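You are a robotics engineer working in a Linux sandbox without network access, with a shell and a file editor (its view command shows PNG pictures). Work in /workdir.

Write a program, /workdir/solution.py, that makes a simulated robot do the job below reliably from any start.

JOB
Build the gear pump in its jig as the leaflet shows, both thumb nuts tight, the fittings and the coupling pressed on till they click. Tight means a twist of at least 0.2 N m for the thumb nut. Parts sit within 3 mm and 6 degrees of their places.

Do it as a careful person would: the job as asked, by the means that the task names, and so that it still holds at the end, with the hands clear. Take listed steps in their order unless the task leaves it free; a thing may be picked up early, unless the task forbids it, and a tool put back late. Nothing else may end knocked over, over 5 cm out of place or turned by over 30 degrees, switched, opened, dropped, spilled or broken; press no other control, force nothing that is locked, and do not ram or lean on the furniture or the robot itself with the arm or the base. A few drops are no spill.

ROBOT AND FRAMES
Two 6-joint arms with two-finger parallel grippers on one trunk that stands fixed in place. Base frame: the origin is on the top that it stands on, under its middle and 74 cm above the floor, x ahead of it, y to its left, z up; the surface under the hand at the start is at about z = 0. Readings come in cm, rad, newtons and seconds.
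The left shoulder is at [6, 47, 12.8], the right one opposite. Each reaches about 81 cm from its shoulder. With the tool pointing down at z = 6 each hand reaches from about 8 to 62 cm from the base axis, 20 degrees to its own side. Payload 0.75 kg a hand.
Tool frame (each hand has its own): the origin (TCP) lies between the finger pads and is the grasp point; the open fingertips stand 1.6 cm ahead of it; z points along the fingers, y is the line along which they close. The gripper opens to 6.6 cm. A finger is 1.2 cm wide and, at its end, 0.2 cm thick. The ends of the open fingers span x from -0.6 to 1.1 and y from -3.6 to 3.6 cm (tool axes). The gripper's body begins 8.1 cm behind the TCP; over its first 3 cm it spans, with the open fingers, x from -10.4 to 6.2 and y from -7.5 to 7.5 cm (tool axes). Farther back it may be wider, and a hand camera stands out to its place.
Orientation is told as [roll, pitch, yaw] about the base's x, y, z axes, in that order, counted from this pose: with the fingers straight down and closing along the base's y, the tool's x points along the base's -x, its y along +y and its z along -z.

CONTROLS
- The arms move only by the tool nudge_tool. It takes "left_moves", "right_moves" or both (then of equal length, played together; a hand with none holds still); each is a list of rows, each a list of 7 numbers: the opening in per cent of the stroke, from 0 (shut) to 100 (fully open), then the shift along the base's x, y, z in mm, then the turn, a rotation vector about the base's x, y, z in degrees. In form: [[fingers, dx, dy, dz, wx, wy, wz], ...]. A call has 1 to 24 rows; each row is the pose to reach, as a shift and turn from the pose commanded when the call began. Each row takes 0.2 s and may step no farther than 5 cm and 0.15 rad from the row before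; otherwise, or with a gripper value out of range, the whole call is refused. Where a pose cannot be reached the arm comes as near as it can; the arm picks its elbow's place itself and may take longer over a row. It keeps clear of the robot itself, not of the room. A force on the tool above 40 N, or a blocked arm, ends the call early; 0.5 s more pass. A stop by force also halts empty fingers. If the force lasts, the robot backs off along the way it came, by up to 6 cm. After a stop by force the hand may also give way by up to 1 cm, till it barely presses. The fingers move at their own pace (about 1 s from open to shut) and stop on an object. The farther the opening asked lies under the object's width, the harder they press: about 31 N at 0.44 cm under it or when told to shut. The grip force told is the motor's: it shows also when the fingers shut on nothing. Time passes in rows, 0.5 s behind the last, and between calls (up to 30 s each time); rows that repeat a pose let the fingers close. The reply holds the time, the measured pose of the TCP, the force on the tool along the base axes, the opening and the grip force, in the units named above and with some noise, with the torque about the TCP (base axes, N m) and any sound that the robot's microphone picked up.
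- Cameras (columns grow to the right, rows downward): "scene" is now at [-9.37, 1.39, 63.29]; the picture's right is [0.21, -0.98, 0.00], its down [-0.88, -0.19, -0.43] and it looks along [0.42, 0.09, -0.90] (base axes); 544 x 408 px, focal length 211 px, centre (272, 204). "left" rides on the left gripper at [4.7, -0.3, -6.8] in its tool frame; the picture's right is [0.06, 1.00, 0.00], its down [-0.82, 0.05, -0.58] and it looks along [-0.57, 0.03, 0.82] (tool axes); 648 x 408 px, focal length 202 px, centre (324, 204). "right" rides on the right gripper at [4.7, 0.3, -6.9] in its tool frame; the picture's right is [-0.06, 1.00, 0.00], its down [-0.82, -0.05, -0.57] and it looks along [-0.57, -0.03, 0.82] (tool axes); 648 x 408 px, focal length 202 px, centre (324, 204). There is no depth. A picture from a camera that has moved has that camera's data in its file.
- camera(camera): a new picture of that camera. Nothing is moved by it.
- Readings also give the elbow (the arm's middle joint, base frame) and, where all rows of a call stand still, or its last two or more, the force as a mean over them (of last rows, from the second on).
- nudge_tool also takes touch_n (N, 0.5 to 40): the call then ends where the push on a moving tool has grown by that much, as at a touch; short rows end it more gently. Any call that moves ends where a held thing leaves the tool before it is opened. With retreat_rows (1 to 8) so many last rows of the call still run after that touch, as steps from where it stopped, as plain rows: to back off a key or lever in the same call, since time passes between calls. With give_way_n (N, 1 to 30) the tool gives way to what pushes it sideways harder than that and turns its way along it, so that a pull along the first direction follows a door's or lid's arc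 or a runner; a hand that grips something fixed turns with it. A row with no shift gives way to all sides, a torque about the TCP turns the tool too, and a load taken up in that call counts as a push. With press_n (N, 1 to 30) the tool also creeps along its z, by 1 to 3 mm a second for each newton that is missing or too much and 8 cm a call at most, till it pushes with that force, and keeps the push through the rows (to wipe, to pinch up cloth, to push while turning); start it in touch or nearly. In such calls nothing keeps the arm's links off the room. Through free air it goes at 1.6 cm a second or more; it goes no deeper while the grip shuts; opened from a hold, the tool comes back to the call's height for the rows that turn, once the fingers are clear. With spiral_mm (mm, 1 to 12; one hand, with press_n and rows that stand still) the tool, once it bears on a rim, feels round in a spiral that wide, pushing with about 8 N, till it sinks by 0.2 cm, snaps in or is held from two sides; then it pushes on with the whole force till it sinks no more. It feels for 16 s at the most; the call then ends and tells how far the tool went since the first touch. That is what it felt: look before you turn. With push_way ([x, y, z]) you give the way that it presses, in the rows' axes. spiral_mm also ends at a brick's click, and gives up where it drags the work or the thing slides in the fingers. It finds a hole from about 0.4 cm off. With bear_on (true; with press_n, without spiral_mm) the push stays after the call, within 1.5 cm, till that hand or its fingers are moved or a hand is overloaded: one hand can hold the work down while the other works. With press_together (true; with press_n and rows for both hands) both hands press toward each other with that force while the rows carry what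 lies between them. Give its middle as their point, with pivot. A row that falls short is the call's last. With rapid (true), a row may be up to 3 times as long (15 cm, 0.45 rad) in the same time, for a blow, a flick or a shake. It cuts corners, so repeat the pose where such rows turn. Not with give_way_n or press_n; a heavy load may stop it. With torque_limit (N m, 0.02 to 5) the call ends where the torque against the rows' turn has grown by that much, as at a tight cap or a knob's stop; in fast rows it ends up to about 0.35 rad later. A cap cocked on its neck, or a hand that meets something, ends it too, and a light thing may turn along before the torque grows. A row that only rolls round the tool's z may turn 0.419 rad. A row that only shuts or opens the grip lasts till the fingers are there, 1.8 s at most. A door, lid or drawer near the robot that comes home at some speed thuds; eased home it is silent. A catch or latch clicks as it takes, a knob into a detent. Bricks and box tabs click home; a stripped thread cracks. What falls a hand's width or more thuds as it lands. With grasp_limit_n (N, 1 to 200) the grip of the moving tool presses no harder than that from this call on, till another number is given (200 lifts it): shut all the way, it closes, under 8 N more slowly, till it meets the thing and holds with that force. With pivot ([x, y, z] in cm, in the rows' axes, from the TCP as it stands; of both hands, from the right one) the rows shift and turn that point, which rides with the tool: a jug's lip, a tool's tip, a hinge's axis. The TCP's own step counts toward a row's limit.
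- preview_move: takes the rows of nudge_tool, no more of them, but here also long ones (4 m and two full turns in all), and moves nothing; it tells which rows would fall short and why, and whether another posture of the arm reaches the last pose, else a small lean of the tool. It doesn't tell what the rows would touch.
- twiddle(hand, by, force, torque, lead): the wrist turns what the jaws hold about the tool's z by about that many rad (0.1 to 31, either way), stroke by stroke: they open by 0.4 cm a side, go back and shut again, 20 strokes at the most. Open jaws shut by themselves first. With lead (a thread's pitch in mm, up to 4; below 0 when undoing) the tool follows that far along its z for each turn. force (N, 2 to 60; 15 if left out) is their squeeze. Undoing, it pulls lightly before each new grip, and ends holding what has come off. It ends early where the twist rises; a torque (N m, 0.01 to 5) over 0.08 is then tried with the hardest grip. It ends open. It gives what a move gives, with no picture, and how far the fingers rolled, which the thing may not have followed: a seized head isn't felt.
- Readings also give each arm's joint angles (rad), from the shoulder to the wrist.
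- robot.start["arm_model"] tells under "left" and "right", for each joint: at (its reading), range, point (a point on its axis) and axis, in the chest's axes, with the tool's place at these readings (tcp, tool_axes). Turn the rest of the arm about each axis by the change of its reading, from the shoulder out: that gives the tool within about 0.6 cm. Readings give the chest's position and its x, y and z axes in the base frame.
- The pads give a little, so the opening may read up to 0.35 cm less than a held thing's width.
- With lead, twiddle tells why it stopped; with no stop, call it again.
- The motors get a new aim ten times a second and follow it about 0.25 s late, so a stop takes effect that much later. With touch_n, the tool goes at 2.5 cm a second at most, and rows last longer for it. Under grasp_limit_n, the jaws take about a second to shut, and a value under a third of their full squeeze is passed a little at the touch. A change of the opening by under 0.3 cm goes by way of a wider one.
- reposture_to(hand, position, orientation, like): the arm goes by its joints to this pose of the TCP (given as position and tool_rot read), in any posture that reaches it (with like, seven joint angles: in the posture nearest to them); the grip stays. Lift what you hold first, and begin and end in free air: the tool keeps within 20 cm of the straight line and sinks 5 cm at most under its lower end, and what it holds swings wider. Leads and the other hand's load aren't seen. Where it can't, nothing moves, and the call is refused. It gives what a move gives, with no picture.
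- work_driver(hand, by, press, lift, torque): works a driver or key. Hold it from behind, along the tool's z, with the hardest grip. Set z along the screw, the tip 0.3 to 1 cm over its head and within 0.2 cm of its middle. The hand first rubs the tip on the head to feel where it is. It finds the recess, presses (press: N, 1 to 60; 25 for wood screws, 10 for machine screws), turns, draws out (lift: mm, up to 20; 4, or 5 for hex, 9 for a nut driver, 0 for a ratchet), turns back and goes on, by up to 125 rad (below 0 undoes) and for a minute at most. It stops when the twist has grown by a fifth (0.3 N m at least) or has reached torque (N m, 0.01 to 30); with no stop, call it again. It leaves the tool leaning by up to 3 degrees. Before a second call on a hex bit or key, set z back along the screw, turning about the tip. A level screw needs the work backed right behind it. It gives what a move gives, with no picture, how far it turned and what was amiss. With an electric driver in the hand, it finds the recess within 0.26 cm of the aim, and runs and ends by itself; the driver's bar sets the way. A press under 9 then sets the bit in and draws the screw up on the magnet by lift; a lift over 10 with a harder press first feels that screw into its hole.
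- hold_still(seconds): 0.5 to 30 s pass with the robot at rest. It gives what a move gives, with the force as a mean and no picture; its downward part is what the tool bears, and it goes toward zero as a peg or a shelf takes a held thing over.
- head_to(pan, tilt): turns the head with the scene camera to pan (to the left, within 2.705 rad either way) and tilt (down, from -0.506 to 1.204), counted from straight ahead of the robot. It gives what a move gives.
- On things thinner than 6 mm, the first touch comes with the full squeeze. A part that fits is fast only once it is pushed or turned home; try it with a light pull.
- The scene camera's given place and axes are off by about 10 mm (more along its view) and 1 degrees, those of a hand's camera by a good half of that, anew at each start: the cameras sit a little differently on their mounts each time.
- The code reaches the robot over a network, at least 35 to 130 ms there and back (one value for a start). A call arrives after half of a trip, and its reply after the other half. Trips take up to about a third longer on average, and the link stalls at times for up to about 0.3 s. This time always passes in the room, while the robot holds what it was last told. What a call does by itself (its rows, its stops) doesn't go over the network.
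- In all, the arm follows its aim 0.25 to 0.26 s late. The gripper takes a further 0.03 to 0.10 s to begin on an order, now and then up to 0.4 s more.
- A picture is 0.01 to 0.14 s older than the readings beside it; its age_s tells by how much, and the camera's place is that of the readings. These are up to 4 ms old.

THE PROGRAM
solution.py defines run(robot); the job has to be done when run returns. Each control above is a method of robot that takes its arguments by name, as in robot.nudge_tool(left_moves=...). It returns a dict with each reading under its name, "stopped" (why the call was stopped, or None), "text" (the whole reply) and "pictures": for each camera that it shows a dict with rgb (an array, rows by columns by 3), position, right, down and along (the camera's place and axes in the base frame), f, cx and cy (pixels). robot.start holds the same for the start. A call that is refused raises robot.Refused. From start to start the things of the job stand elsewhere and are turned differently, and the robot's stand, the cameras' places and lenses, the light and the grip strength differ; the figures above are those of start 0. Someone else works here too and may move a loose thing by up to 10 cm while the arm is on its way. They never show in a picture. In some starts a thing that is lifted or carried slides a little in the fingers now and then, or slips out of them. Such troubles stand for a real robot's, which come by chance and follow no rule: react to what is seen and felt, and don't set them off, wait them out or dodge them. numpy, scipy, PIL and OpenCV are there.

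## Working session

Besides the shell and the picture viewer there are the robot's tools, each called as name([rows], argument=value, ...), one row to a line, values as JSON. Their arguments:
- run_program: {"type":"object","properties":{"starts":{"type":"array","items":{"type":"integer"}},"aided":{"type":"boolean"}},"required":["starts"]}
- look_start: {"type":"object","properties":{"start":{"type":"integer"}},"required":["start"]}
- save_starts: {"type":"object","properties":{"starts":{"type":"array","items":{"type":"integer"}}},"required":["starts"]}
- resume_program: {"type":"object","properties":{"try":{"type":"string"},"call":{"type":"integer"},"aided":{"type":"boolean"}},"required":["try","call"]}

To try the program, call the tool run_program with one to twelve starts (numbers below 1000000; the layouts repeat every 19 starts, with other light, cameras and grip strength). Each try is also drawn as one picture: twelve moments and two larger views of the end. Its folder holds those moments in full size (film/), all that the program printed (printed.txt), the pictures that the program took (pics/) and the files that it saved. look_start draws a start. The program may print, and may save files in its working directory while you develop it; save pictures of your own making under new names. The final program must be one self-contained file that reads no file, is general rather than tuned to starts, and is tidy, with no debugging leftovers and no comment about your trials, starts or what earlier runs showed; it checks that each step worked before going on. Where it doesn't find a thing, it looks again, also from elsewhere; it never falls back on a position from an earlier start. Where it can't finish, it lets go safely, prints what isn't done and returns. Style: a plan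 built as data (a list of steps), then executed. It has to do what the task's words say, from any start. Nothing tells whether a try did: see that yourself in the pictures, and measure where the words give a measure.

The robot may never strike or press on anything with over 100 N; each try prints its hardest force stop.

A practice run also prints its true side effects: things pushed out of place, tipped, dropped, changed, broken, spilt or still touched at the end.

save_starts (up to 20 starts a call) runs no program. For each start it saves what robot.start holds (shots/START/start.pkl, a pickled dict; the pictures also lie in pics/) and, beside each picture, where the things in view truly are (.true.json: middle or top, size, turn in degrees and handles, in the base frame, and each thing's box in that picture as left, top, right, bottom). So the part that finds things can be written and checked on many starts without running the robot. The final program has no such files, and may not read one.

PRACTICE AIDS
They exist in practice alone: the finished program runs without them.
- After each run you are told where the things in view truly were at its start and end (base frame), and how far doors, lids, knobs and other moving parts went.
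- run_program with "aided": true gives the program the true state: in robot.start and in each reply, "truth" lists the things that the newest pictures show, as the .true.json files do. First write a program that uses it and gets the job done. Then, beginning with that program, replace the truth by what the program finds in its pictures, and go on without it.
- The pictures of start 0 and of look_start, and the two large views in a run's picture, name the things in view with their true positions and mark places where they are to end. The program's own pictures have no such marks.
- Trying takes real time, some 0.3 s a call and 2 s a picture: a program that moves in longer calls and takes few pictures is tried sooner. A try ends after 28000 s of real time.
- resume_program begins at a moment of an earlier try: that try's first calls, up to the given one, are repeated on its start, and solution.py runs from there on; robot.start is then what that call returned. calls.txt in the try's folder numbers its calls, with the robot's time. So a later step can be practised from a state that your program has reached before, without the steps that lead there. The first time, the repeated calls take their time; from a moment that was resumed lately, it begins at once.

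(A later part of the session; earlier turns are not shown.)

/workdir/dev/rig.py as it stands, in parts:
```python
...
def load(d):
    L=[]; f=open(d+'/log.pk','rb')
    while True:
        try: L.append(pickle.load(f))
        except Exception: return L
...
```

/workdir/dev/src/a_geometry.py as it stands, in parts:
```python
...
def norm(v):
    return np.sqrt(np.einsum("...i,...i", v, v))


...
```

```bash
cd /workdir; sed -n 168,225p runs/030_start71/dbg.txt | cut -c1-200; echo; sed -n 430,450p runs/030_start71/dbg.txt | cut -c1-200; echo; sed -n 92,125p runs/030_start72/dbg.txt | cut -c1-200
```

```text
  c301 lower [1.1 -2.6 20.6 0.7 0.1 -0.1] z 7.96 F [-0.5 1.4 -2.2] w 5.38
  #72 c302 fit jig [0.0 0.0 0.0 0.0 0.0 0.0] sup 0.00 n0
  c305 settle [0.0 -0.2 -48.9 -1.6 -0.4 0.1]
  c308 lower [0.1 -0.2 30.5 1.4 0.3 -0.1] z 8.00 F [0.4 0.4 -3.9] w 5.38
  #73 c316 GAUGE housing firm [-0.2 0.0 0.1 -0.1 0.1 -0.0] merits 0.76 0.76 0.76 before err [0.7 1.2 0.6] tilt 0/1 after err [0.6 1.0 0.5] tilt 0/1
  #74 c319 fit jig [0.0 0.0 0.0 0.0 0.0 0.0] sup 0.00 n0
  c320 lower [0.5 -0.5 -1.0 0.7 0.3 -0.1] z 8.40 F [1.9 -5.4 1.4] w 5.38
  c320 settle [-0.5 0.5 -54.0 -0.7 -0.3 0.1]
  c323 lower [1.3 -1.0 15.5 1.5 0.4 -0.2] z 7.45 F [-1.1 3.2 -0.1] w 5.38
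  #75 c324 fit jig [0.0 0.0 0.0 0.0 0.0 0.0] sup 0.00 n0
  c327 settle [0.3 0.1 -42.9 -1.7 -1.0 0.4]
  c332 lower [-0.4 0.9 -5.4 3.5 1.7 0.1] z 4.41 F [1.6 -5.2 -2.1] w 5.38
  c334 lower [0.0 -2.0 30.6 -1.1 -0.4 -0.0] z 5.91 F [-4.2 10.3 -2.3] w 5.38
  #76 c342 GAUGE housing firm [-0.5 -0.0 -0.1 0.1 -1.6 -0.0] merits 0.76 0.76 0.76 before err [0.6 0.5 0.3] tilt 0/2 after err [0.6 0.2 0.4] tilt 1/2
  #77 c345 fit jig [0.0 0.0 0.0 0.0 0.0 0.0] sup 0.00 n0
  c345 lower [-0.2 1.9 -0.9 0.4 0.1 -0.1] z 8.41 F [-3.9 10.7 -5.5] w 5.38
  c347 settle [-0.1 0.5 -45.1 -0.0 -0.0 0.1]
  c350 lower [0.5 -0.5 14.0 0.0 -0.1 -0.1] z 7.30 F [-2.4 8.5 -8.1] w 5.38
  #78 c351 fit jig [0.0 0.0 0.0 0.0 0.0 0.0] sup 0.00 n0
  c352 settle [-0.2 0.4 -43.6 -0.0 0.1 0.1]
  c355 lower [0.3 -0.1 30.5 -0.3 -0.3 -0.1] z 8.00 F [1.7 -2.8 -1.6] w 5.38
  #79 c363 GAUGE housing firm [-0.2 -0.0 -0.1 0.2 -0.6 0.0] merits 0.79 0.79 0.79 before err [-0.2 0.1 -0.4] tilt 0/1 after err [-0.2 -0.0 -0.4] tilt 1/1
  #80 c366 fit jig [0.0 0.0 0.0 0.0 0.0 0.0] sup 0.00 n0
  c366 lower [-3.0 9.9 -15.6 1.7 0.6 -0.1] z 6.94 F [10.1 -26.5 1.8] w 5.38
  c369 settle [0.3 -1.9 -37.7 1.6 1.0 0.0]
  c371 lower [0.0 1.8 0.3 -1.9 -1.1 0.1] z 5.93 F [8.8 -21.7 1.5] w 5.38
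  #81 c372 fit jig [0.0 0.0 0.0 0.0 0.0 0.0] sup 0.00 n0
  c375 settle [0.3 -0.8 -25.7 2.2 0.9 0.0]
  c376 lower [-0.5 1.4 -1.1 -1.9 -0.8 -0.1] z 4.84 F [8.9 -22.3 1.1] w 5.38
  c378 lower [0.2 -1.3 22.9 -0.2 -0.3 -0.1] z 5.14 F [7.2 -17.0 1.4] w 5.38
  c379 ! {'stopped': 'stopped in row 4 (left hand): the force on the tool passed its limit at 40 N (the readings are from after the stop); the commanded pose is now the measured o
  c379 line [0.3 2.2 -12.5 0.1 -0.1 0.4] z 5.46 F [-6.8 20.9 -5.5] w 5.38 CUT
TROUBLE c380 the housing does not go in
== c380 recover t 570 cpu 75 08:20
  #82 c388 GAUGE housing firm [0.1 -0.0 0.0 -0.1 0.5 0.0] merits 0.78 0.75 0.75 before err [0.0 0.4 -0.2] tilt 4/3 after err [0.0 0.5 -0.2] tilt 3/3
  #83 c394 GAUGE housing firm [-0.0 -0.0 0.0 0.2 0.1 0.1] merits 0.77 0.76 0.76 before err [0.6 0.5 -0.1] tilt 0/1 after err [0.6 0.4 -0.1] tilt 0/1
  c396 settle [0.3 0.3 -9.1 -0.2 0.0 0.1]
  c400 lower [-0.1 -0.0 6.3 0.5 0.0 0.3] z 0.03 F [-1.5 4.0 3.6] w 5.38
  hold housing [26.0 14.0 0.0] -> [26.1 -5.8 3.0] left 2.3 leans 0 0 yaws 90 90
  #84 c404 measure housing [0.3 0.1 -0.4 -0.3 -1.0 0.3] n223 merit 1.46 err [1.0 1.0 -0.9] tilt 1/0
  hold housing [26.0 14.0 -0.0] -> [26.1 -5.8 3.0] left 2.4 leans 1 0 yaws 90 90
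  #85 c407 measure housing [-0.2 -0.3 0.1 0.1 0.0 -0.0] n290 merit 1.41 err [0.8 0.7 -0.8] tilt 1/0
  c409 settle [-0.6 -0.2 -6.4 -0.2 -0.3 -0.0]
  c411 lower [-0.4 -0.1 -0.1 -0.5 0.4 0.0] z 0.71 F [0.1 -0.9 4.4] w 6.61
  c412 shut -> 5.39 25.6N
  #86 c419 GAUGE housing firm [0.0 -0.0 -0.2 -0.0 0.0 -0.0] merits 0.77 0.77 0.77 before err [-0.1 -0.2 0.2] tilt 0/1 after err [-0.1 -0.2 0.3] tilt 0/1
  #87 c422 fit jig [0.0 0.0 0.0 0.0 0.0 0.0] sup 0.00 n0
  c423 lower [-0.1 1.5 -2.0 0.4 0.2 0.0] z 8.30 F [4.9 -13.7 -2.8] w 5.39
  c425 settle [0.4 0.2 -57.6 0.3 -0.4 -0.0]
  c430 lower [0.1 0.1 -0.6 0.4 0.7 0.2] z 5.84 F [8.5 -23.2 1.1] w 5.39
  #88 c431 fit jig [0.0 0.0 0.0 0.0 0.0 0.0] sup 0.00 n0
  c431 settle [0.1 -0.1 -28.3 -0.3 -0.7 -0.2]
  c434 lower [-0.6 0.6 -2.3 0.5 0.8 0.1] z 4.72 F [8.0 -18.1 -1.0] w 5.39
  c440 lower [0.4 -0.9 2.3 -0.7 -0.2 0.2] z 3.08 F [-1.4 -0.3 -5.4] w 5.39
  #89 c443 fit jig [0.1 0.2 -0.2 -0.1 0.0 -0.0] sup 1.00 n133
  #90 c443 check housing [0.2 -0.3 -0.0 0.0 -0.3 0.2] n245 merit 1.36 err [0.3 -0.1 -0.7] tilt 0/0
  #91 c443 check housing [0.4 0.0 -0.4 -0.6 -0.8 -0.1] n261 merit 1.38 err [0.2 -0.2 -0.1] tilt 1/0
  accept True 0.00 0.00

  c850 lower [-0.1 -0.4 2.1 -0.1 0.1 0.1] z 4.85 F [-0.1 1.1 1.6] w 1.19
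  PRESSED True snap [2.1 7.2 5.2]
  #152 c856 fit jig [-0.3 -1.4 -0.2 0.6 -0.3 -0.0] sup 0.91 n254
  #153 c856 check inlet fitting [-0.3 0.3 0.6 -0.9 0.4 0.0] n62 merit 1.24 err [-0.8 -0.4 -0.2] tilt 0/0
  #154 c856 check inlet fitting [-0.3 -0.4 0.2 -0.7 0.1 0.0] n62 merit 1.23 err [-0.9 -0.5 0.2] tilt 0/0
  accept True 0.00 0.00
  TRUTH inlet fitting [-1.8 -0.1] z [4.8, 7.9] yaw 143.0 tilt 0
== c856 13 outlet fitting t 1282 cpu 119 08:56
  hold outlet fitting [-2.6 -11.7 -0.0] -> [27.9 -5.8 4.8] right 0.6 leans 0 0 yaws -60 -45
  c857 ! {'right hand out of reach, approached as far as the arm can': "row 15 (row 15: the arm would meet the robot's body; short by 0.9 cm and 0.035 rad)"}
TROUBLE c857 the right arm was stopped on its way
== c857 recover t 1287 cpu 119 08:56
  hold outlet fitting [-2.6 -11.7 -0.0] -> [27.9 -5.8 4.8] right 1.8 leans 0 0 yaws 75 -45
  #155 c861 measure outlet fitting [0.1 -0.1 -0.2 -0.0 0.1 -0.0] n38 merit 1.45 err [-1.2 1.4 -1.2] tilt 0/0
  hold outlet fitting [-2.6 -11.8 -0.1] -> [27.9 -5.8 4.8] right 1.8 leans 0 0 yaws 75 -45
  #156 c864 measure outlet fitting [0.1 0.0 0.3 0.0 -0.0 0.0] n68 merit 1.27 err [-1.1 1.4 -0.9] tilt 0/0
  c867 settle [-1.1 0.2 -6.2 -0.0 0.2 0.3]
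  c869 lower [0.1 -0.2 -0.5 -0.2 -0.3 -0.0] z 2.11 F [0.0 0.9 5.2] w 3.11
  c870 shut -> 1.17 26.0N
  #157 c877 GAUGE outlet fitting firm [0.2 -0.1 -0.1 0.0 0.1 0.0] merits 0.70 0.70 0.70 before err [-0.9 -0.7 0.1] tilt 0/1 after err [-0.8 -0.8 0.3] tilt 0/1
  #158 c880 fit jig [-0.2 -1.4 -0.4 0.4 -0.6 -0.2] sup 0.83 n201

  hold dowel [27.7 19.2 0.4] -> [38.3 -9.9 1.8] left 5.5 leans 22 22 yaws 131 -75
  #40 c174 measure dowel [-1.7 3.3 0.0 0.0 -0.0 -0.0] n34 merit 1.29 err [1.6 1.6 -1.0] tilt 0/0
  hold dowel [27.6 19.5 0.4] -> [38.3 -9.9 1.8] left 5.5 leans 22 22 yaws 131 -75
  #41 c177 measure dowel [0.1 -0.1 0.2 0.0 -0.0 0.0] n37 merit 1.47 err [1.7 1.5 -0.8] tilt 0/0
  c180 settle [0.8 -0.8 -5.2 0.2 -0.4 -0.1]
  c181 lower [-0.1 0.3 0.6 -0.3 0.5 -0.0] z 3.08 F [-1.5 0.7 3.6] w 2.57
  c182 shut -> 0.7 33.1N
  #42 c190 GAUGE dowel SLID [-5.7 0.4 7.5 -0.1 -3.2 2.2] merits 0.52 0.56 0.61 before err [-0.9 0.6 -0.6] tilt 0/1 after err [-1.8 1.8 -9.8] tilt 4/1
  #43 c193 fit jig [-0.3 0.0 0.1 -0.2 -0.3 0.2] sup 0.99 n150
  c194 lower [-2.1 1.3 0.5 0.7 0.5 -0.5] z 3.59 F [2.8 -6.1 4.5] w 0.7
  #44 c195 fit jig [-0.5 0.1 0.0 -0.2 -0.3 0.1] sup 0.99 n155
  c198 settle [-0.4 0.0 -16.2 -0.5 0.2 0.1]
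  c202 lower [0.9 -0.6 0.1 0.3 -0.0 0.3] z 2.59 F [1.8 -3.3 3.9] w 0.7
  c206 lower [2.3 -4.4 3.3 -0.9 -0.6 -0.4] z 2.01 F [4.8 -5.5 7.4] w 0.7
  #45 c209 fit jig [-0.6 -0.1 0.2 -0.2 -0.3 0.1] sup 0.99 n189
  #46 c209 check dowel [1.2 -0.7 0.0 0.5 0.5 0.0] n40 merit 0.85 err [-3.6 5.1 -11.5] tilt 0/0
  #47 c209 check dowel [0.1 -1.7 0.5 1.0 -0.2 0.0] n44 merit 1.29 err [-1.7 -0.7 -9.4] tilt 1/0
  accept False 0.75 0.21
  TRUTH dowel [2.0 -4.5] z [3.0, 6.6] yaw 46.0 tilt 0
  TRUTH dowel [1.6 4.0] z [1.8, 5.4] yaw -106.0 tilt 0
TROUBLE c209 the dowel is not seen in its seat
== c209 recover t 344 cpu 57 08:13
  #50 c216 INSPECT dowel at [38.6 -10.6 3.8] -> [38.7 -10.6 2.8] merit 0.96 sup 0.76 n151 err [-0.4 -0.3 -2.2] tilt 1/0 cpu 68
  accept False 0.73 0.99
  TRUTH dowel [2.0 -4.5] z [3.0, 6.6] yaw 46.0 tilt 0
  TRUTH dowel [1.6 4.0] z [1.8, 5.4] yaw -106.0 tilt 0
  hold dowel [38.7 -10.6 2.8] -> [38.3 -9.9 1.8] right 1.0 leans 1 0 yaws -153 -150
  #51 c219 measure dowel [-0.1 -0.6 -0.1 0.0 -0.0 -0.0] n51 merit 0.77 err [-0.6 -0.9 -2.2] tilt 1/0
  hold dowel [38.7 -10.6 2.8] -> [38.3 -9.9 1.8] right 1.1 leans 1 0 yaws -153 -150
  #52 c222 measure dowel [0.5 0.1 0.5 0.1 -0.0 0.0] n52 merit 0.96 err [-0.1 -0.9 -1.7] tilt 1/0
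  c225 settle [0.0 1.1 -4.5 -0.2 0.3 -0.2]
  c226 lower [0.0 0.1 -1.4 0.2 -0.0 0.2] z 5.29 F [-6.1 -4.8 0.5] w 2.61
  c227 shut -> 0.67 33.1N
  #53 c234 GAUGE dowel firm [-0.7 -0.3 0.0 0.2 -0.3 0.0] merits 0.41 0.43 0.43 before err [0.2 -0.5 -1.4] tilt 0/1 after err [0.9 -0.4 -1.4] tilt 0/1
```

```bash
cd /workdir; sed -n 255,268p runs/030_start77/dbg.txt | cut -c1-200; echo; sed -n 203,335p runs/030_start75/dbg.txt | grep -v "measure\|hold" | cut -c1-170
```

```text
  accept True 0.00 0.00
  TRUTH flanged bush [0.0 1.5] z [4.7, 6.7] yaw -165.0 tilt 0
== c430 10 thumb nut t 642 cpu 80 08:25
  hold thumb nut [43.3 -18.7 0.0] -> [12.0 8.0 0.0] right 0.0 leans 0 0 yaws -150 -90
  #106 c433 measure thumb nut [-1.2 -1.0 1.1 -0.0 -0.0 -0.0] n73 merit 1.56 err [0.3 -1.2 1.1] tilt 0/0
  hold thumb nut [43.2 -18.8 0.1] -> [12.0 8.0 0.0] right 0.0 leans 0 0 yaws -150 -90
  #107 c436 measure thumb nut [-0.4 -0.1 0.3 0.1 -0.1 0.1] n107 merit 1.06 err [-0.1 -1.3 1.4] tilt 0/0
  c438 settle [-0.0 -0.7 -5.7 0.0 0.2 0.2]
  c439 lower [-0.3 -0.7 0.0 -0.4 0.0 -0.1] z 1.95 F [-5.8 -3.8 1.6] w 4.46
  c440 shut -> 2.57 33.1N
  #108 c447 GAUGE thumb nut firm [-0.7 0.1 -0.2 -0.2 -1.2 -0.2] merits 0.75 0.74 0.75 before err [-1.7 -3.6 -0.7] tilt 0/0 after err [-1.7 -3.2 -0.6] tilt 1/0
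  c450 settle [0.6 0.8 -5.3 -0.2 0.0 0.0]
  c452 lower [-1.9 -0.0 11.2 0.3 0.0 0.2] z 0.52 F [-1.7 -13.7 -2.0] w 2.57
  hold thumb nut [12.0 8.0 0.0] -> [31.9 4.4 6.7] left 0.1 leans 0 0 yaws 90 120

  c348 settle [0.3 -0.2 -8.0 -0.1 0.0 -0.1]
  c349 lower [-0.6 -0.5 0.4 -0.1 -0.0 0.1] z 1.09 F [0.7 1.6 3.4] w 3.76
  c350 shut -> 1.88 34.1N
  #87 c357 GAUGE washer firm [0.4 -0.1 -0.6 0.2 -0.9 0.0] merits 0.69 0.69 0.69 before err [0.1 -2.1 -2.1] tilt 0/0 after err [-0.3 -1.9 -1.5] tilt 1/0
  #88 c360 fit jig [-0.2 -1.2 -1.1 -0.1 0.1 -0.1] sup 1.00 n79
  c363 lower [0.1 0.8 -0.7 0.3 0.8 0.3] z 7.01 F [-0.4 -0.4 3.3] w 1.88
  #89 c364 fit jig [-0.1 -1.1 -0.5 -0.1 0.0 -0.1] sup 1.00 n72
  c367 settle [-0.7 0.3 -9.1 0.0 -0.7 0.5]
  c371 lower [0.5 0.5 1.2 0.7 0.5 0.3] z 6.31 F [-0.7 -0.9 5.3] w 1.88
  c373 lower [-0.2 -0.2 8.3 0.4 -0.2 0.1] z 6.32 F [-11.0 -14.4 -2.2] w 1.88
  #90 c381 GAUGE washer firm [-0.0 -0.0 -0.0 0.2 -0.3 0.1] merits 0.67 0.67 0.68 before err [-0.1 -1.4 -1.1] tilt 0/1 after err [-0.1 -1.4 -1.1] tilt 0/1
  #91 c384 fit jig [0.0 -0.8 -0.6 -0.1 0.0 -0.1] sup 1.00 n79
  c385 lower [-0.6 -0.1 -1.8 -0.3 0.4 0.0] z 6.95 F [3.0 4.3 3.5] w 1.85
  #92 c386 fit jig [-0.0 -0.9 -0.6 -0.1 0.0 -0.0] sup 1.00 n71
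  c386 settle [0.0 -0.5 -13.1 0.3 -0.4 -0.1]
  c391 lower [-0.1 0.3 1.3 -0.2 0.2 -0.1] z 6.32 F [-10.7 -16.0 -2.0] w 1.91
  c393 lower [0.1 0.1 7.9 0.3 -0.1 0.1] z 6.28 F [-11.5 -16.3 -2.9] w 1.91
  #93 c401 GAUGE washer firm [0.0 -0.1 -0.1 0.1 -0.2 0.1] merits 0.66 0.65 0.67 before err [0.2 -1.6 -1.7] tilt 0/1 after err [0.1 -1.6 -1.6] tilt 0/1
  #94 c404 fit jig [-0.1 -0.9 -0.5 -0.1 0.0 -0.1] sup 1.00 n81
  c406 lower [-0.1 -1.9 -3.1 -0.7 0.6 0.1] z 6.83 F [-11.6 -14.7 -2.6] w 1.86
  #95 c407 fit jig [-0.2 -1.0 -0.5 -0.0 0.0 -0.0] sup 1.00 n70
  c410 settle [0.1 -1.2 -9.6 -0.1 -0.9 0.1]
  c416 lower [-0.3 0.2 1.1 0.3 0.5 0.2] z 6.30 F [-11.1 -14.4 0.1] w 1.86
  c418 lower [0.0 0.1 8.0 0.9 -0.7 0.1] z 6.29 F [5.8 10.2 11.6] w 1.87
  #96 c426 GAUGE washer firm [-0.0 -0.0 -0.1 0.1 -0.1 0.2] merits 0.66 0.67 0.67 before err [-0.4 -1.5 -1.7] tilt 0/1 after err [-0.4 -1.6 -1.7] tilt 1/1
  #97 c429 fit jig [-0.1 -1.0 -0.6 -0.1 0.0 -0.1] sup 1.00 n77
  c430 lower [0.2 0.4 -3.9 0.2 0.6 0.1] z 6.74 F [4.1 6.5 3.8] w 1.86
  #98 c431 fit jig [-0.3 -0.7 -0.4 -0.1 0.0 -0.1] sup 1.00 n68
  c434 settle [0.7 -1.3 -9.7 -0.6 -1.2 -0.1]
  c438 lower [-0.0 0.9 2.3 0.8 0.7 0.2] z 6.44 F [4.7 5.2 7.8] w 1.86
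  #99 c446 GAUGE washer firm [-0.6 0.1 -0.4 -0.1 -1.7 0.0] merits 0.73 0.72 0.73 before err [0.2 -1.4 -2.4] tilt 0/14 after err [0.7 -1.7 -2.0] tilt 2/14
  #100 c449 fit jig [-0.1 -0.8 -0.3 -0.0 0.0 -0.0] sup 0.84 n105
  c453 lower [1.1 1.6 4.7 0.4 -0.5 -0.0] z 7.63 F [-3.9 -5.5 -4.3] w 1.85
  #101 c454 fit jig [-0.3 -1.0 -0.5 -0.0 0.0 -0.0] sup 1.00 n78
  c457 settle [0.9 0.5 -13.7 -0.0 0.2 0.1]
  c463 lower [1.2 1.7 1.5 0.3 -0.8 -0.1] z 6.35 F [7.0 6.6 12.0] w 1.87
  c465 lower [0.3 0.1 8.6 0.3 -0.2 -0.1] z 6.36 F [-10.9 -15.5 3.1] w 1.87
TROUBLE c467 the washer does not go in
== c467 recover t 640 cpu 84 08:25
  #102 c474 GAUGE washer firm [-0.1 0.0 -0.0 -0.1 -1.4 -0.2] merits 0.66 0.67 0.67 before err [0.0 -1.8 -1.2] tilt 1/13 after err [0.1 -1.9 -1.2] tilt 2/13
  #103 c480 GAUGE washer firm [-0.1 -0.1 0.0 -0.0 -0.9 -0.2] merits 0.65 0.68 0.65 before err [-0.4 -0.8 -1.8] tilt 0/11 after err [-0.2 -0.8 -1.8] tilt 1/11
  c482 settle [0.6 1.1 -11.4 -0.1 -0.2 0.1]
  c485 lower [-0.8 -0.4 12.5 -0.0 0.1 0.3] z 0.65 F [-0.4 -3.4 8.3] w 1.86
  c495 settle [-0.7 0.2 -3.0 0.1 0.7 0.0]
  c498 lower [-0.5 0.9 -1.6 -0.1 -0.7 -0.1] z 0.91 F [0.2 1.2 4.1] w 3.78
  c499 shut -> 1.87 33.1N
  #106 c507 GAUGE washer firm [0.0 -0.2 0.1 0.1 0.1 0.0] merits 0.70 0.70 0.70 before err [-1.9 -3.2 -2.2] tilt 0/0 after err [-1.9 -3.1 -2.2] tilt 0/0
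  #107 c510 fit jig [0.8 -1.9 -0.5 -0.1 0.0 -0.0] sup 1.00 n84
  c512 lower [-1.9 0.5 -4.7 -0.5 -0.2 0.1] z 6.67 F [-9.9 -16.4 -1.9] w 1.87
  #108 c513 fit jig [0.2 -1.7 -0.5 -0.1 0.0 0.0] sup 1.00 n78
  c516 settle [-0.8 -0.4 -10.7 0.7 0.7 -0.0]
  c522 lower [0.2 0.4 1.0 -0.0 -0.9 -0.1] z 6.29 F [-6.0 -7.4 1.8] w 1.87
  c524 lower [-0.0 -0.0 8.0 0.3 -0.3 0.0] z 6.29 F [-2.6 -4.1 3.1] w 1.86
  #109 c532 GAUGE washer SLID [0.4 -0.0 -1.7 0.1 -10.0 0.5] merits 0.61 0.68 0.68 before err [-1.6 -2.1 -3.0] tilt 0/17 after err [-1.1 -1.8 -1.3] tilt 10/17
TROUBLE c532 the washer has slid too far in the fingers
== c532 recover t 720 cpu 94 08:28
  #110 c539 GAUGE washer firm [-0.1 -0.0 0.1 0.2 -2.3 1.1] merits 0.71 0.71 0.70 before err [-0.8 -2.3 -0.4] tilt 9/16 after err [-0.8 -2.3 -0.5] tilt 11/16
  #111 c545 GAUGE washer firm [-1.0 -0.0 0.3 -0.1 -0.5 1.1] merits 0.57 0.59 0.57 before err [-1.7 -2.1 -1.1] tilt 0/5 after err [-2.4 -1.6 -1.6] tilt 0/5
  c547 settle [0.2 -0.1 -11.0 -0.3 0.1 0.1]
  c550 lower [-0.3 -0.4 13.2 -0.3 -0.0 -0.1] z 0.72 F [-1.5 -14.5 3.7] w 1.88
  c558 settle [0.1 0.1 -5.9 0.0 0.1 0.3]
  c559 lower [-0.8 0.9 -0.3 -0.3 0.1 0.5] z 0.34 F [-3.1 -7.4 1.9] w 3.74
  c560 shut -> 1.86 33.0N
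  #114 c568 GAUGE washer firm [-0.7 -0.0 -0.9 -0.1 0.0 -0.0] merits 0.67 0.62 0.63 before err [0.0 -0.7 -1.7] tilt 0/0 after err [0.2 -1.4 -0.8] tilt 0/0
  #115 c571 fit jig [0.0 -1.0 -0.3 -0.1 0.0 -0.1] sup 1.00 n113
  c573 lower [-0.5 -0.1 -0.9 0.0 0.3 -0.1] z 7.06 F [-0.7 -0.9 3.0] w 1.86
  #116 c574 fit jig [0.2 -1.1 -0.6 -0.1 0.0 -0.1] sup 0.99 n111
  c574 settle [-0.0 0.2 -14.2 -0.0 -0.3 0.1]
  c577 lower [-0.2 -0.1 -1.2 -0.1 0.3 -0.1] z 6.06 F [2.9 4.6 2.8] w 1.86
  c582 lower [0.7 1.0 1.2 0.6 -0.4 -0.5] z 5.60 F [-6.5 -9.5 0.3] w 1.86
  #117 c585 fit jig [0.2 -1.0 -0.4 -0.1 0.0 -0.1] sup 1.00 n117
  #118 c585 check washer [0.4 0.8 0.8 0.1 -0.1 0.0] n48 merit 1.19 err [-0.6 -1.1 -0.1] tilt 0/0
  #119 c585 check washer [-0.0 -0.0 1.2 -0.1 -0.1 -0.0] n46 merit 1.19 err [-0.6 -1.2 -0.3] tilt 0/0
  accept True 0.00 0.00
  TRUTH small washer [0.1 5.5] z [5.7, 6.0] yaw 123.0 tilt 0
== c585 8 washer t 790 cpu 102 08:31
  c593 settle [-0.7 0.7 -5.4 0.2 -0.1 -0.2]
  c594 lower [-0.2 0.9 0.5 -0.6 0.7 -0.0] z 0.41 F [-3.7 -12.1 0.2] w 3.86
  c595 shut -> 1.83 33.1N
  #122 c602 GAUGE washer firm [-0.7 -0.1 -0.4 0.3 -0.0 0.0] merits 0.72 0.72 0.72 before err [-0.8 -1.6 -1.1] tilt 0/0 after err [-0.3 -1.1 -0.7] tilt 0/0
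  #123 c605 fit jig [-0.8 -0.9 -0.1 -0.0 0.0 -0.0] sup 0.86 n101
  c606 lower [-0.5 -1.0 -1.6 -0.0 0.3 -0.1] z 7.03 F [1.5 3.3 3.0] w 1.83
  #124 c607 fit jig [-1.1 -1.1 0.0 -0.0 0.1 -0.0] sup 1.00 n76
  c610 settle [-0.3 0.8 -11.9 -0.3 -0.4 0.0]
  c613 lower [-0.2 0.6 -0.6 0.4 0.7 -0.0] z 6.20 F [1.9 3.3 3.4] w 1.83
  c617 lower [-0.1 0.5 0.3 0.1 0.2 -0.1] z 5.59 F [2.0 3.7 9.2] w 1.83
  #125 c620 fit jig [-0.8 -0.9 0.2 -0.0 0.0 -0.0] sup 1.00 n82
  #126 c620 check washer [-0.4 0.4 0.9 -0.2 0.0 0.0] n52 merit 1.08 err [-0.9 -1.4 0.7] tilt 0/0
  #127 c620 check washer [0.3 -0.2 1.4 -0.1 -0.0 0.0] n51 merit 1.04 err [-0.7 -1.2 -0.2] tilt 1/0
  accept True 0.00 0.00
  TRUTH small washer [0.1 5.5] z [5.7, 6.0] yaw 123.0 tilt 0
  TRUTH small washer [0.0 -5.3] z [5.7, 6.0] yaw 30.0 tilt 0
== c620 9 bush t 833 cpu 106 08:33
  c629 settle [0.8 -0.4 -3.7 -0.3 0.1 -0.1]
  c631 lower [-0.8 -0.5 -1.0 0.3 -0.1 0.1] z 1.28 F [-2.5 3.6 2.7] w 4.0
  c632 shut -> 2.05 33.2N
  #130 c640 GAUGE bush firm [-0.1 0.1 -0.1 -0.4 2.1 0.1] merits 0.59 0.60 0.61 before err [-0.5 -0.1 -1.7] tilt 0/1 after err [-0.9 0.2 -1.6] tilt 2/1
  #131 c643 fit jig [-0.6 1.5 -0.4 0.0 -0.2 0.3] sup 0.94 n348
  c645 lower [1.0 0.4 -0.4 0.5 -0.1 0.1] z 8.42 F [-1.4 4.2 1.2] w 2.05
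  c648 settle [-0.1 -0.5 -26.5 -1.4 -0.3 -0.1]
  c651 lower [0.3 0.2 13.1 1.3 0.1 -0.2] z 7.47 F [3.6 -6.7 0.3] w 2.05
  #132 c652 fit jig [-0.5 1.8 -2.3 0.3 0.0 -0.0] sup 0.86 n336
  c655 settle [-0.0 1.1 -33.6 -0.4 0.4 -0.1]
  c659 lower [-0.9 1.1 18.5 1.2 -0.1 -0.0] z 6.87 F [10.0 -17.2 -0.4] w 2.05
  #133 c667 GAUGE bush SLID [4.8 0.0 2.2 -0.1 18.5 0.6] merits 0.31 0.67 0.67 before err [-2.5 2.7 -1.1] tilt 0/17 after err [-1.2 1.5 -3.4] tilt 19/17
TROUBLE c667 the bush has slid too far in the fingers
== c667 recover t 898 cpu 115 08:36
  #134 c674 GAUGE bush firm [0.3 -0.0 -0.6 0.0 -0.0 -0.1] merits 0.71 0.71 0.71 before err [-2.4 1.6 -3.1] tilt 19/17 after err [-2.2 1.4 -2.5] tilt 19/17
  #135 c680 GAUGE bush firm [0.2 0.0 -0.7 -0.1 -0.6 0.1] merits 0.83 0.83 0.83 before err [-0.8 -3.5 -3.5] tilt 0/1 after err [-0.7 -3.1 -2.8] tilt 0/1
  c682 settle [1.1 0.6 -9.8 -0.1 -0.2 -0.0]
  c687 lower [0.6 -1.4 3.6 0.2 -0.3 -0.1] z -0.24 F [-0.3 8.9 1.5] w 2.05
```

```bash
cd /workdir; cat > tmp/r1.py <<'E'
from surv import *
for d in ('024_start2','022_start16','021_start16','020_start16','019_start16'):
    L=rig.load('/workdir/runs/'+d); print(d,len(L))
    for n,(name,kw,r,_) in enumerate(L):
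        if name!='nudge_tool': continue
        key=[k for k in kw if k.endswith('moves')][0]; s=key[:-6]; row=np.array(kw[key][-1]); 
        if abs(row[6])>1.2 and norm(row[1:4])<3 and abs(row[6])>5*norm(row[4:6]):
            print('  ',n,'g%.0f'%row[0],'turn %.1f'%row[6],'q %.3f'%r[s+'_joint angles'][6],'T',r[s+'_ft_torque'],'w',r[s+'_gripper_width'],'STOP' if r['stopped'] else '')
E
./py tmp/r1.py | head -90
```

```text
024_start2 138
022_start16 190
   139 g0 turn -164.8 q 2.820 T [0.2, -0.2, 0.1] w 2.54 
   142 g57 turn 137.3 q -2.806 T [0.16, -0.06, -0.05] w 3.75 
   147 g0 turn -153.7 q 2.806 T [0.22, -0.37, 0.08] w 2.53 
   150 g57 turn 138.0 q -2.812 T [-0.11, 0.12, -0.04] w 3.74 
   155 g0 turn -138.0 q 2.810 T [0.27, -0.17, 0.07] w 2.54 
   158 g57 turn 137.3 q -2.810 T [0.09, 0.01, -0.04] w 3.76 
   163 g0 turn -137.6 q 2.805 T [0.2, -0.21, 0.05] w 2.54 
   166 g57 turn 137.1 q -2.812 T [0.0, -0.01, -0.03] w 3.74 
   170 g0 turn 176.1 q 0.377 T [-0.36, 0.23, 0.0] w 2.57 
   171 g0 turn -137.8 q 2.810 T [0.17, -0.25, 0.08] w 2.56 
   174 g57 turn 137.2 q -2.812 T [-0.09, 0.13, -0.03] w 3.79 
   179 g0 turn -137.9 q 2.810 T [0.24, -0.24, 0.08] w 2.57 
   182 g57 turn 137.4 q -2.817 T [0.23, -0.21, -0.02] w 3.73 
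   186 g0 turn 176.1 q -0.473 T [0.2, -0.16, -0.2] w 2.58 STOP
021_start16 52
   2 g0 turn -158.4 q 2.812 T [0.35, 0.24, 0.02] w 2.56 
   5 g52 turn -175.7 q -0.410 T [0.18, -0.17, 0.0] w 3.43 
   6 g52 turn 137.8 q -2.796 T [-0.26, 0.07, -0.05] w 3.43 
   9 g0 turn 176.1 q 0.384 T [-0.11, 0.22, 0.04] w 2.58 
   10 g0 turn -137.4 q 2.800 T [0.33, -0.01, 0.06] w 2.58 
   13 g52 turn -176.0 q -0.415 T [0.19, -0.06, -0.03] w 3.37 
   14 g52 turn 137.5 q -2.801 T [-0.19, 0.15, -0.04] w 3.37 
   17 g0 turn 176.0 q 0.380 T [-0.09, 0.3, 0.07] w 2.55 
   18 g0 turn -137.5 q 2.805 T [0.33, -0.11, 0.09] w 2.55 
   21 g52 turn -175.9 q -0.421 T [0.11, -0.12, -0.03] w 3.44 
   22 g52 turn 137.6 q -2.801 T [0.22, -0.06, 0.01] w 3.44 
   25 g0 turn 176.0 q 0.377 T [0.36, 0.06, 0.03] w 2.56 
   26 g0 turn -137.5 q 2.793 T [0.33, 0.04, 0.08] w 2.51 
   29 g52 turn -176.0 q -0.424 T [0.23, -0.17, -0.01] w 3.38 
   30 g52 turn 137.5 q -2.803 T [-0.26, 0.09, -0.01] w 3.38 
   33 g0 turn 175.9 q 0.382 T [0.02, 0.45, 0.05] w 2.44 
   34 g0 turn -137.6 q 2.803 T [0.36, -0.02, 0.09] w 2.43 
   37 g52 turn -175.9 q -0.422 T [0.25, -0.16, 0.0] w 3.43 
   38 g52 turn 137.6 q -2.800 T [0.08, 0.03, -0.03] w 3.43 
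   41 g0 turn 176.0 q 0.375 T [0.05, 0.22, 0.06] w 2.34 
   42 g0 turn -137.5 q 2.801 T [0.47, 0.04, 0.07] w 2.33 
   45 g52 turn -176.0 q -0.422 T [0.21, -0.18, -0.03] w 3.35 
   46 g52 turn 137.6 q -2.803 T [0.06, 0.04, -0.04] w 3.35 
   49 g0 turn 175.9 q 0.365 T [0.13, 0.46, 0.25] w 2.42 
   50 g0 turn -137.6 q 0.763 T [-0.23, -0.09, -0.5] w 2.42 STOP
020_start16 8
   2 g0 turn 14.9 q -0.192 T [0.03, -0.15, -0.46] w 2.56 
   4 g0 turn 14.9 q -0.469 T [0.25, -0.36, -0.29] w 2.48 
   6 g0 turn 14.9 q -0.717 T [0.2, -0.24, -0.39] w 2.39 
019_start16 56
   27 g0 turn 162.4 q -1.440 T [-0.2, 0.17, 0.0] w 0.0 STOP
   29 g0 turn -60.5 q 2.798 T [0.04, -0.02, 0.08] w 0.0 
   32 g52 turn -175.6 q -0.375 T [-0.12, 0.05, -0.03] w 3.41 
   33 g52 turn 137.1 q -2.794 T [0.25, -0.2, -0.04] w 3.37 
   35 g0 turn 175.5 q 0.412 T [0.23, -0.16, 0.05] w 0.0 
   36 g0 turn -137.1 q 2.800 T [-0.02, -0.05, 0.03] w 0.0 
   39 g52 turn -175.2 q 0.358 T [0.15, -0.18, -0.04] w 3.48 STOP
   44 g52 turn -174.8 q -0.410 T [0.07, -0.11, -0.1] w 3.44 
   45 g52 turn 137.1 q -2.801 T [0.44, -0.26, -0.23] w 3.34 
   47 g0 turn 174.8 q 0.391 T [-0.18, 0.24, -0.02] w 0.0 
   48 g0 turn -137.1 q 2.801 T [0.17, -0.06, 0.08] w 0.0 
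   51 g52 turn -175.0 q -0.365 T [0.32, -0.07, -0.69] w 3.35 
   52 g52 turn 136.9 q -2.805 T [0.64, 0.15, -0.04] w 3.0 
   54 g0 turn 175.0 q -1.361 T [0.27, -0.05, -0.04] w 0.0 STOP
```

```bash
cd /workdir; ls; wc -l dev/src/*.py; cat dev/src/d_arm.py
```

```text
dev
pics
py
runs
shots
solution.py
start0
tmp
   239 dev/src/a_geometry.py
   274 dev/src/b_vision.py
   228 dev/src/c_parts.py
   228 dev/src/d_arm.py
   157 dev/src/e_bench.py
   300 dev/src/f_finding.py
   215 dev/src/g_handling.py
   259 dev/src/h_job.py
  1900 total


# ---------------------------------------------------------------- an arm

JOINT_LOW = np.array([-2.9, -1.2, 0.28, -2.0, 0.35, -2.95])
JOINT_HIGH = np.array([2.9, 1.35, 2.75, 2.0, 2.14, 2.95])
STIFFNESS = np.array([290, 290, 400, 40, 40, 40])    # N m per rad
ERROR_SPREAD = np.r_[[0.04] * 6, [0.25] * 3, [0.01] * 3, [0.08] * 3, [0.006] * 3]
STROKE = 6.6


class Arm:
    """One arm with its gripper and camera.

    Joint values are: heading, upper arm, elbow, forearm roll, wrist pitch, tool roll, as read.
    `errors` (joint zeros, shoulder pose, tool pose) turn these into the true pose of the tool.
    """

    def __init__(self, robot, side):
        self.robot, self.side = robot, side
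        model = robot.start["arm_model"][side]
        points = np.array(model["point"] + [model["tcp"]])[[1, 3, 5, 7]]
        self.shoulder = points[0] + robot.start["chest position"]
        self.links = norm(np.diff(points, axis=0))
        self.errors, self.offsets = np.zeros(18), [np.zeros(6)]
        self.grip, self.load, self.heard = 100.0, None, ""
        self.take(robot.start)
        self.lose_aim()
        self.lens = robot.start["pictures"][side]
        self.told_mount = inv(self.told) @ camera_pose(self.lens)
        self.mount = self.told_mount

    def chain(self, q):
        a, b, c, d, e, f = np.moveaxis(q, -1, 0)
        upper, fore, hand = (along(Z, length) for length in self.links)
        return (pose(self.shoulder) @ about(Z, a) @ about(Y, b) @ upper @ about(Y, c) @ fore
                @ about(Z, d) @ about(Y, e) @ about(Z, f) @ hand)

    def unchain(self, T):
        upper, fore, hand = self.links
        wrist = origin(T) - hand * T[..., :3, 2] - self.shoulder
        a = np.arctan2(wrist[..., 1], wrist[..., 0])
        c = np.arccos(np.clip((norm(wrist) ** 2 - upper ** 2 - fore ** 2) / (2 * upper * fore), -1, 1))
        b = np.arctan2(norm(wrist[..., :2]), wrist[..., 2]) - np.arctan2(fore * np.sin(c), upper + fore * np.cos(c))
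        M = about(Y, -b - c) @ about(Z, -a) @ T
        return np.stack([a, b, c, np.arctan2(M[..., 1, 2], M[..., 0, 2]), tilt(M), np.arctan2(M[..., 2, 1], -M[..., 2, 0])], -1)

    def footing(self, errors):
        return pose(self.shoulder + errors[6:9], errors[9:12]) @ pose(-self.shoulder)

    def tool_at(self, q, errors=None):
        errors = self.errors if errors is None else errors
        return self.footing(errors) @ self.chain(q + errors[:6]) @ pose(errors[12:15], errors[15:])

    def joints_for(self, T):
        errors = self.errors
        return self.unchain(inv(self.footing(errors)) @ T @ inv(pose(errors[12:15], errors[15:]))) - errors[:6]

    def room(self, q):
        """How far the joints stay from their limits; below 0 where the arm cannot go."""
        room = np.minimum(q - JOINT_LOW, JOINT_HIGH - q).min(-1)
        return np.minimum(room, q[..., 2] + self.errors[2] - 0.2)

    def friction(self, q):
        """How far each joint's aim leads it before it moves; the shoulder's grows with the reach."""
        reach = self.links[0] * np.sin(q[1]) + self.links[1] * np.sin(q[1] + q[2])
        return np.array([2.5, np.interp(reach, (16, 38, 56), (9, 18, 21)), 5, 2.5, 3.5, 3]) * 1e-3

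    @property
    def tool(self):
        return self.tool_at(self.joints)

    def take(self, reply):
        T = pose(reply[self.side + "_position"])
        T[:3, :3] = Rotation.from_euler("xyz", reply[self.side + "_tool_rot"]).as_matrix()
        self.told = T @ DOWN
        self.joints = self.unchain(self.told @ moved(pose(), np.median(self.offsets, 0)))
        self.opening = reply[self.side + "_gripper_width"]
        self.heard += str(reply.get("heard") or "")
        self.reply = reply

    def lose_aim(self):
        self.aim, self.ways, self.aim_known = self.joints, np.zeros(6), False

    def fix_aim(self):
        """In free air, command the pose that is read, so that the aim of the joints is known again."""
        if not self.aim_known:
            self.lose_aim()
            position, orientation = (list(self.reply[self.side + key]) for key in ("_position", "_tool_rot"))
            with suppress(self.robot.Refused):
                self.take(self.robot.reposture_to(hand=self.side, position=position, orientation=orientation))
                self.aim_known = True

    def send(self, aims, **options):
        """Aim the joints at these values in turn. False if the move is cut short."""
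        rows = gap(self.chain(self.aim), self.chain(aims))
        rows = [[float(self.grip), *(10 * row[:3]).tolist(), *np.degrees(row[3:]).tolist()] for row in rows]
        self.take(self.robot.nudge_tool(**{self.side + "_moves": rows}, **options))
        self.aim, whole = aims[-1], not self.reply["stopped"] and not any("out of reach" in key for key in self.reply)
        if not whole:
            self.lose_aim()
        if self.load and self.grip == 0 and self.opening < max(self.load.kind.width - 0.7, 0.35):
            raise Lost(self.load, "has left the fingers")
        return whole

    def follow(self, path, **options):
        """Go through these joint values, leading each joint by its friction. False if cut short."""
        ways, mark, aims = self.ways, self.joints, [self.aim]
        lead = self.aim - mark - ways * self.friction(mark)
        for q in path:
            going = np.abs(q - mark) > 0.0008
            ways, mark = np.where(going, np.sign(q - mark), ways), np.where(going, q, mark)
            aim = q + lead + ways * self.friction(q)
            step = gap(self.chain(aims[-1]), self.chain(aim))
            aims += list(np.linspace(aims[-1], aim, int(max(norm(step[:3]) / 4.6, norm(step[3:]) / 0.14)) + 2)[1:])
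        self.ways = ways
        return all(self.send(np.array(aims[first:first + 24]), **options) for first in range(1, len(aims), 24))

    def swing(self, *goals):
        """Go by the joints through these values, easing into the last."""
        path, start = [], self.joints
        for goal in goals:
            poses = self.chain(np.linspace(start, goal, 9))
            steps = gap(poses[:-1], poses[1:])
            count = int(8 * max(norm(steps[:, :3]).max() / 4.2, norm(steps[:, 3:]).max() / 0.13)) + 1
            path += list(np.linspace(start, goal, count + 1)[1:])
            start = goal
        last = path[-2] if len(path) > 1 else self.joints
        return self.follow(path[:-1] + [last + share * (start - last) for share in (0.65, 0.9, 1)])

    def line(self, goal, pace=1.5, **options):
        """Go straight to this true pose, by at most pace per row."""
        start = self.tool
        change = gap(start, goal)
        count = int(max(norm(change[:3]) / pace, norm(change[3:]) / 0.1)) + 1
        shares = np.r_[np.arange(1, count), count - 0.3, count] / count
        return self.follow(self.joints_for(moved(start, np.outer(shares, change))), **options)

    def trim(self, goal, point, within, drop=0.0):
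        """Bring a point of the tool over where goal has it, and down by drop, by the joints that can be trusted with it."""
        spot, scale = pose(point), 1 / np.array([within, within, 0.1 if drop else 0.3, 0.015, 0.015, 0.012])
        here, choices = self.tool @ spot, lattice(*[(0, 1)] * 6)[1:]
        wanted = (gap(here, goal @ spot) * [1, 1, 0, 1, 1, 1] - np.r_[drop * Z, 0, 0, 0]) * scale
        slopes = (gap(here, self.tool_at(self.joints + 1e-4 * np.eye(6)) @ spot) / 1e-4 * scale).T
        steps = np.linalg.pinv(slopes * choices[:, None]) @ wanted
        steps /= np.maximum(np.abs(steps).max(1, keepdims=True) / 0.15, 1)
        ways = np.where((np.arange(6) == 1) & (drop > 0), 1, self.ways)
        doubt = choices * (0.001 + 0.4 * self.friction(self.joints) * np.abs(np.sign(steps) - ways))
        misses = gap(here, self.tool_at(self.joints + steps) @ spot) * scale - wanted
        cost = (misses ** 2).sum(1) + doubt ** 2 @ (slopes ** 2).sum(0)
        shares = (0.35, 0.7, 0.92, 1) if drop > 0.35 else (0.7, 1)
        return self.follow(self.joints + np.outer(shares, steps[np.argmin(cost)]))

    def settle(self, goal, point, within=0.05, tries=3):
        """Trim till a point of the tool is over where goal has it. Returns its miss."""
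        for attempt in range(tries + 1):
            miss = gap(self.tool @ pose(point), goal @ pose(point))
            if attempt == tries or max(norm(miss[:2]) / within, norm(miss[3:]) / 0.016) < 1:
                return miss
            self.trim(goal, point, within)

    def lower(self, goal, point, stride=0.7, push=0.55):
        """Go down to goal in steps, or till the aim is that far beyond what holds the tool up.

        Returns how far above goal the point stays.
        """
        def height():
            return gap(goal @ pose(point), self.tool @ pose(point))[2]
        rest, owed, left = self.aim - self.joints, 0.0, height()
        while left > 0.08 and owed < push:
            step = 0.3 if owed else min(left, stride)
            going = self.trim(self.tool if owed else goal, point, 0.05, step)
            progress, left = left - height(), height()
            if not going:
                return left
            owed = owed + step - progress if progress < 0.5 * step else 0.0
            rest = rest if owed else self.aim - self.joints
        if owed:
            self.shove(self.joints + rest - self.aim)
        return left

    def roll(self, angle, pace, **options):
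        """Turn the last joint alone to that angle, by at most pace per row. False if cut short."""
        aims = np.linspace(self.aim, np.r_[self.aim[:5], angle], int(abs(angle - self.aim[5]) / pace) + 2)[1:]
        self.ways[5] = np.sign(angle - self.aim[5])
        return all(self.send(aims[first:first + 24], **options) for first in range(0, len(aims), 24))

    def shove(self, change):
        """Move the aim by this change of the joints, whether or not the arm can follow."""
        return self.send(self.aim + np.outer((0.5, 1), change))

    def bend(self, force, point):
        """How far the aim must lead the joints for a point of the tool to press down with that force."""
        heights = origin(self.tool_at(self.joints + 1e-4 * np.eye(7, 6)) @ pose(point))[:, 2]
        return -force * (heights[:6] - heights[6]) / 1e-2 / STIFFNESS

    def set_opening(self, width):
        self.grip = float(np.clip(100 * width / STROKE, 0, 100))
        self.shove(np.zeros(6))

    def look(self):
        picture = self.robot.camera(camera=self.side)["pictures"][self.side]
        told = camera_pose(picture) @ inv(self.told_mount)
        self.offsets.append(gap(pose(), inv(self.told) @ told))
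        self.joints = self.unchain(told)
        view = View(picture, pose(), [(fingers(self.opening), pose())])
        view.joints = self.joints
        return self.place(view)

    def place(self, view):
        """Give one of this arm's views its pose, by what is now known of the arm's errors."""
        tool = self.tool_at(view.joints)
        view.camera, view.blockers = tool @ self.mount, [(shape, tool) for shape, _ in view.blockers]
        return view

    def field(self):
        """The camera's view in the tool frame, past the open fingers."""
        return View(self.lens, self.mount, [(fingers(STROKE), pose())])

    def find_mount(self, pictures):
        """Learn where the camera truly sits from pictures of the open fingers."""
        views, shape = [View(picture, self.told_mount) for picture in pictures], fingers(STROKE)
        shape.solids, covariance = [], spread((0.45, 0.4, 0.6), 0.007)
        scores = [contrast(view, shape, pose(), 2.5) for view in views]
        start = climb(lambda poses: np.mean([score(poses) for score in scores], 0), pose(), covariance)
        found = fit(views, shape, pose(), covariance, start, (6, 4, 3, 2, 1.5))
        self.mount = inv(found.pose) @ self.told_mount
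        return found.support > 0.6
```

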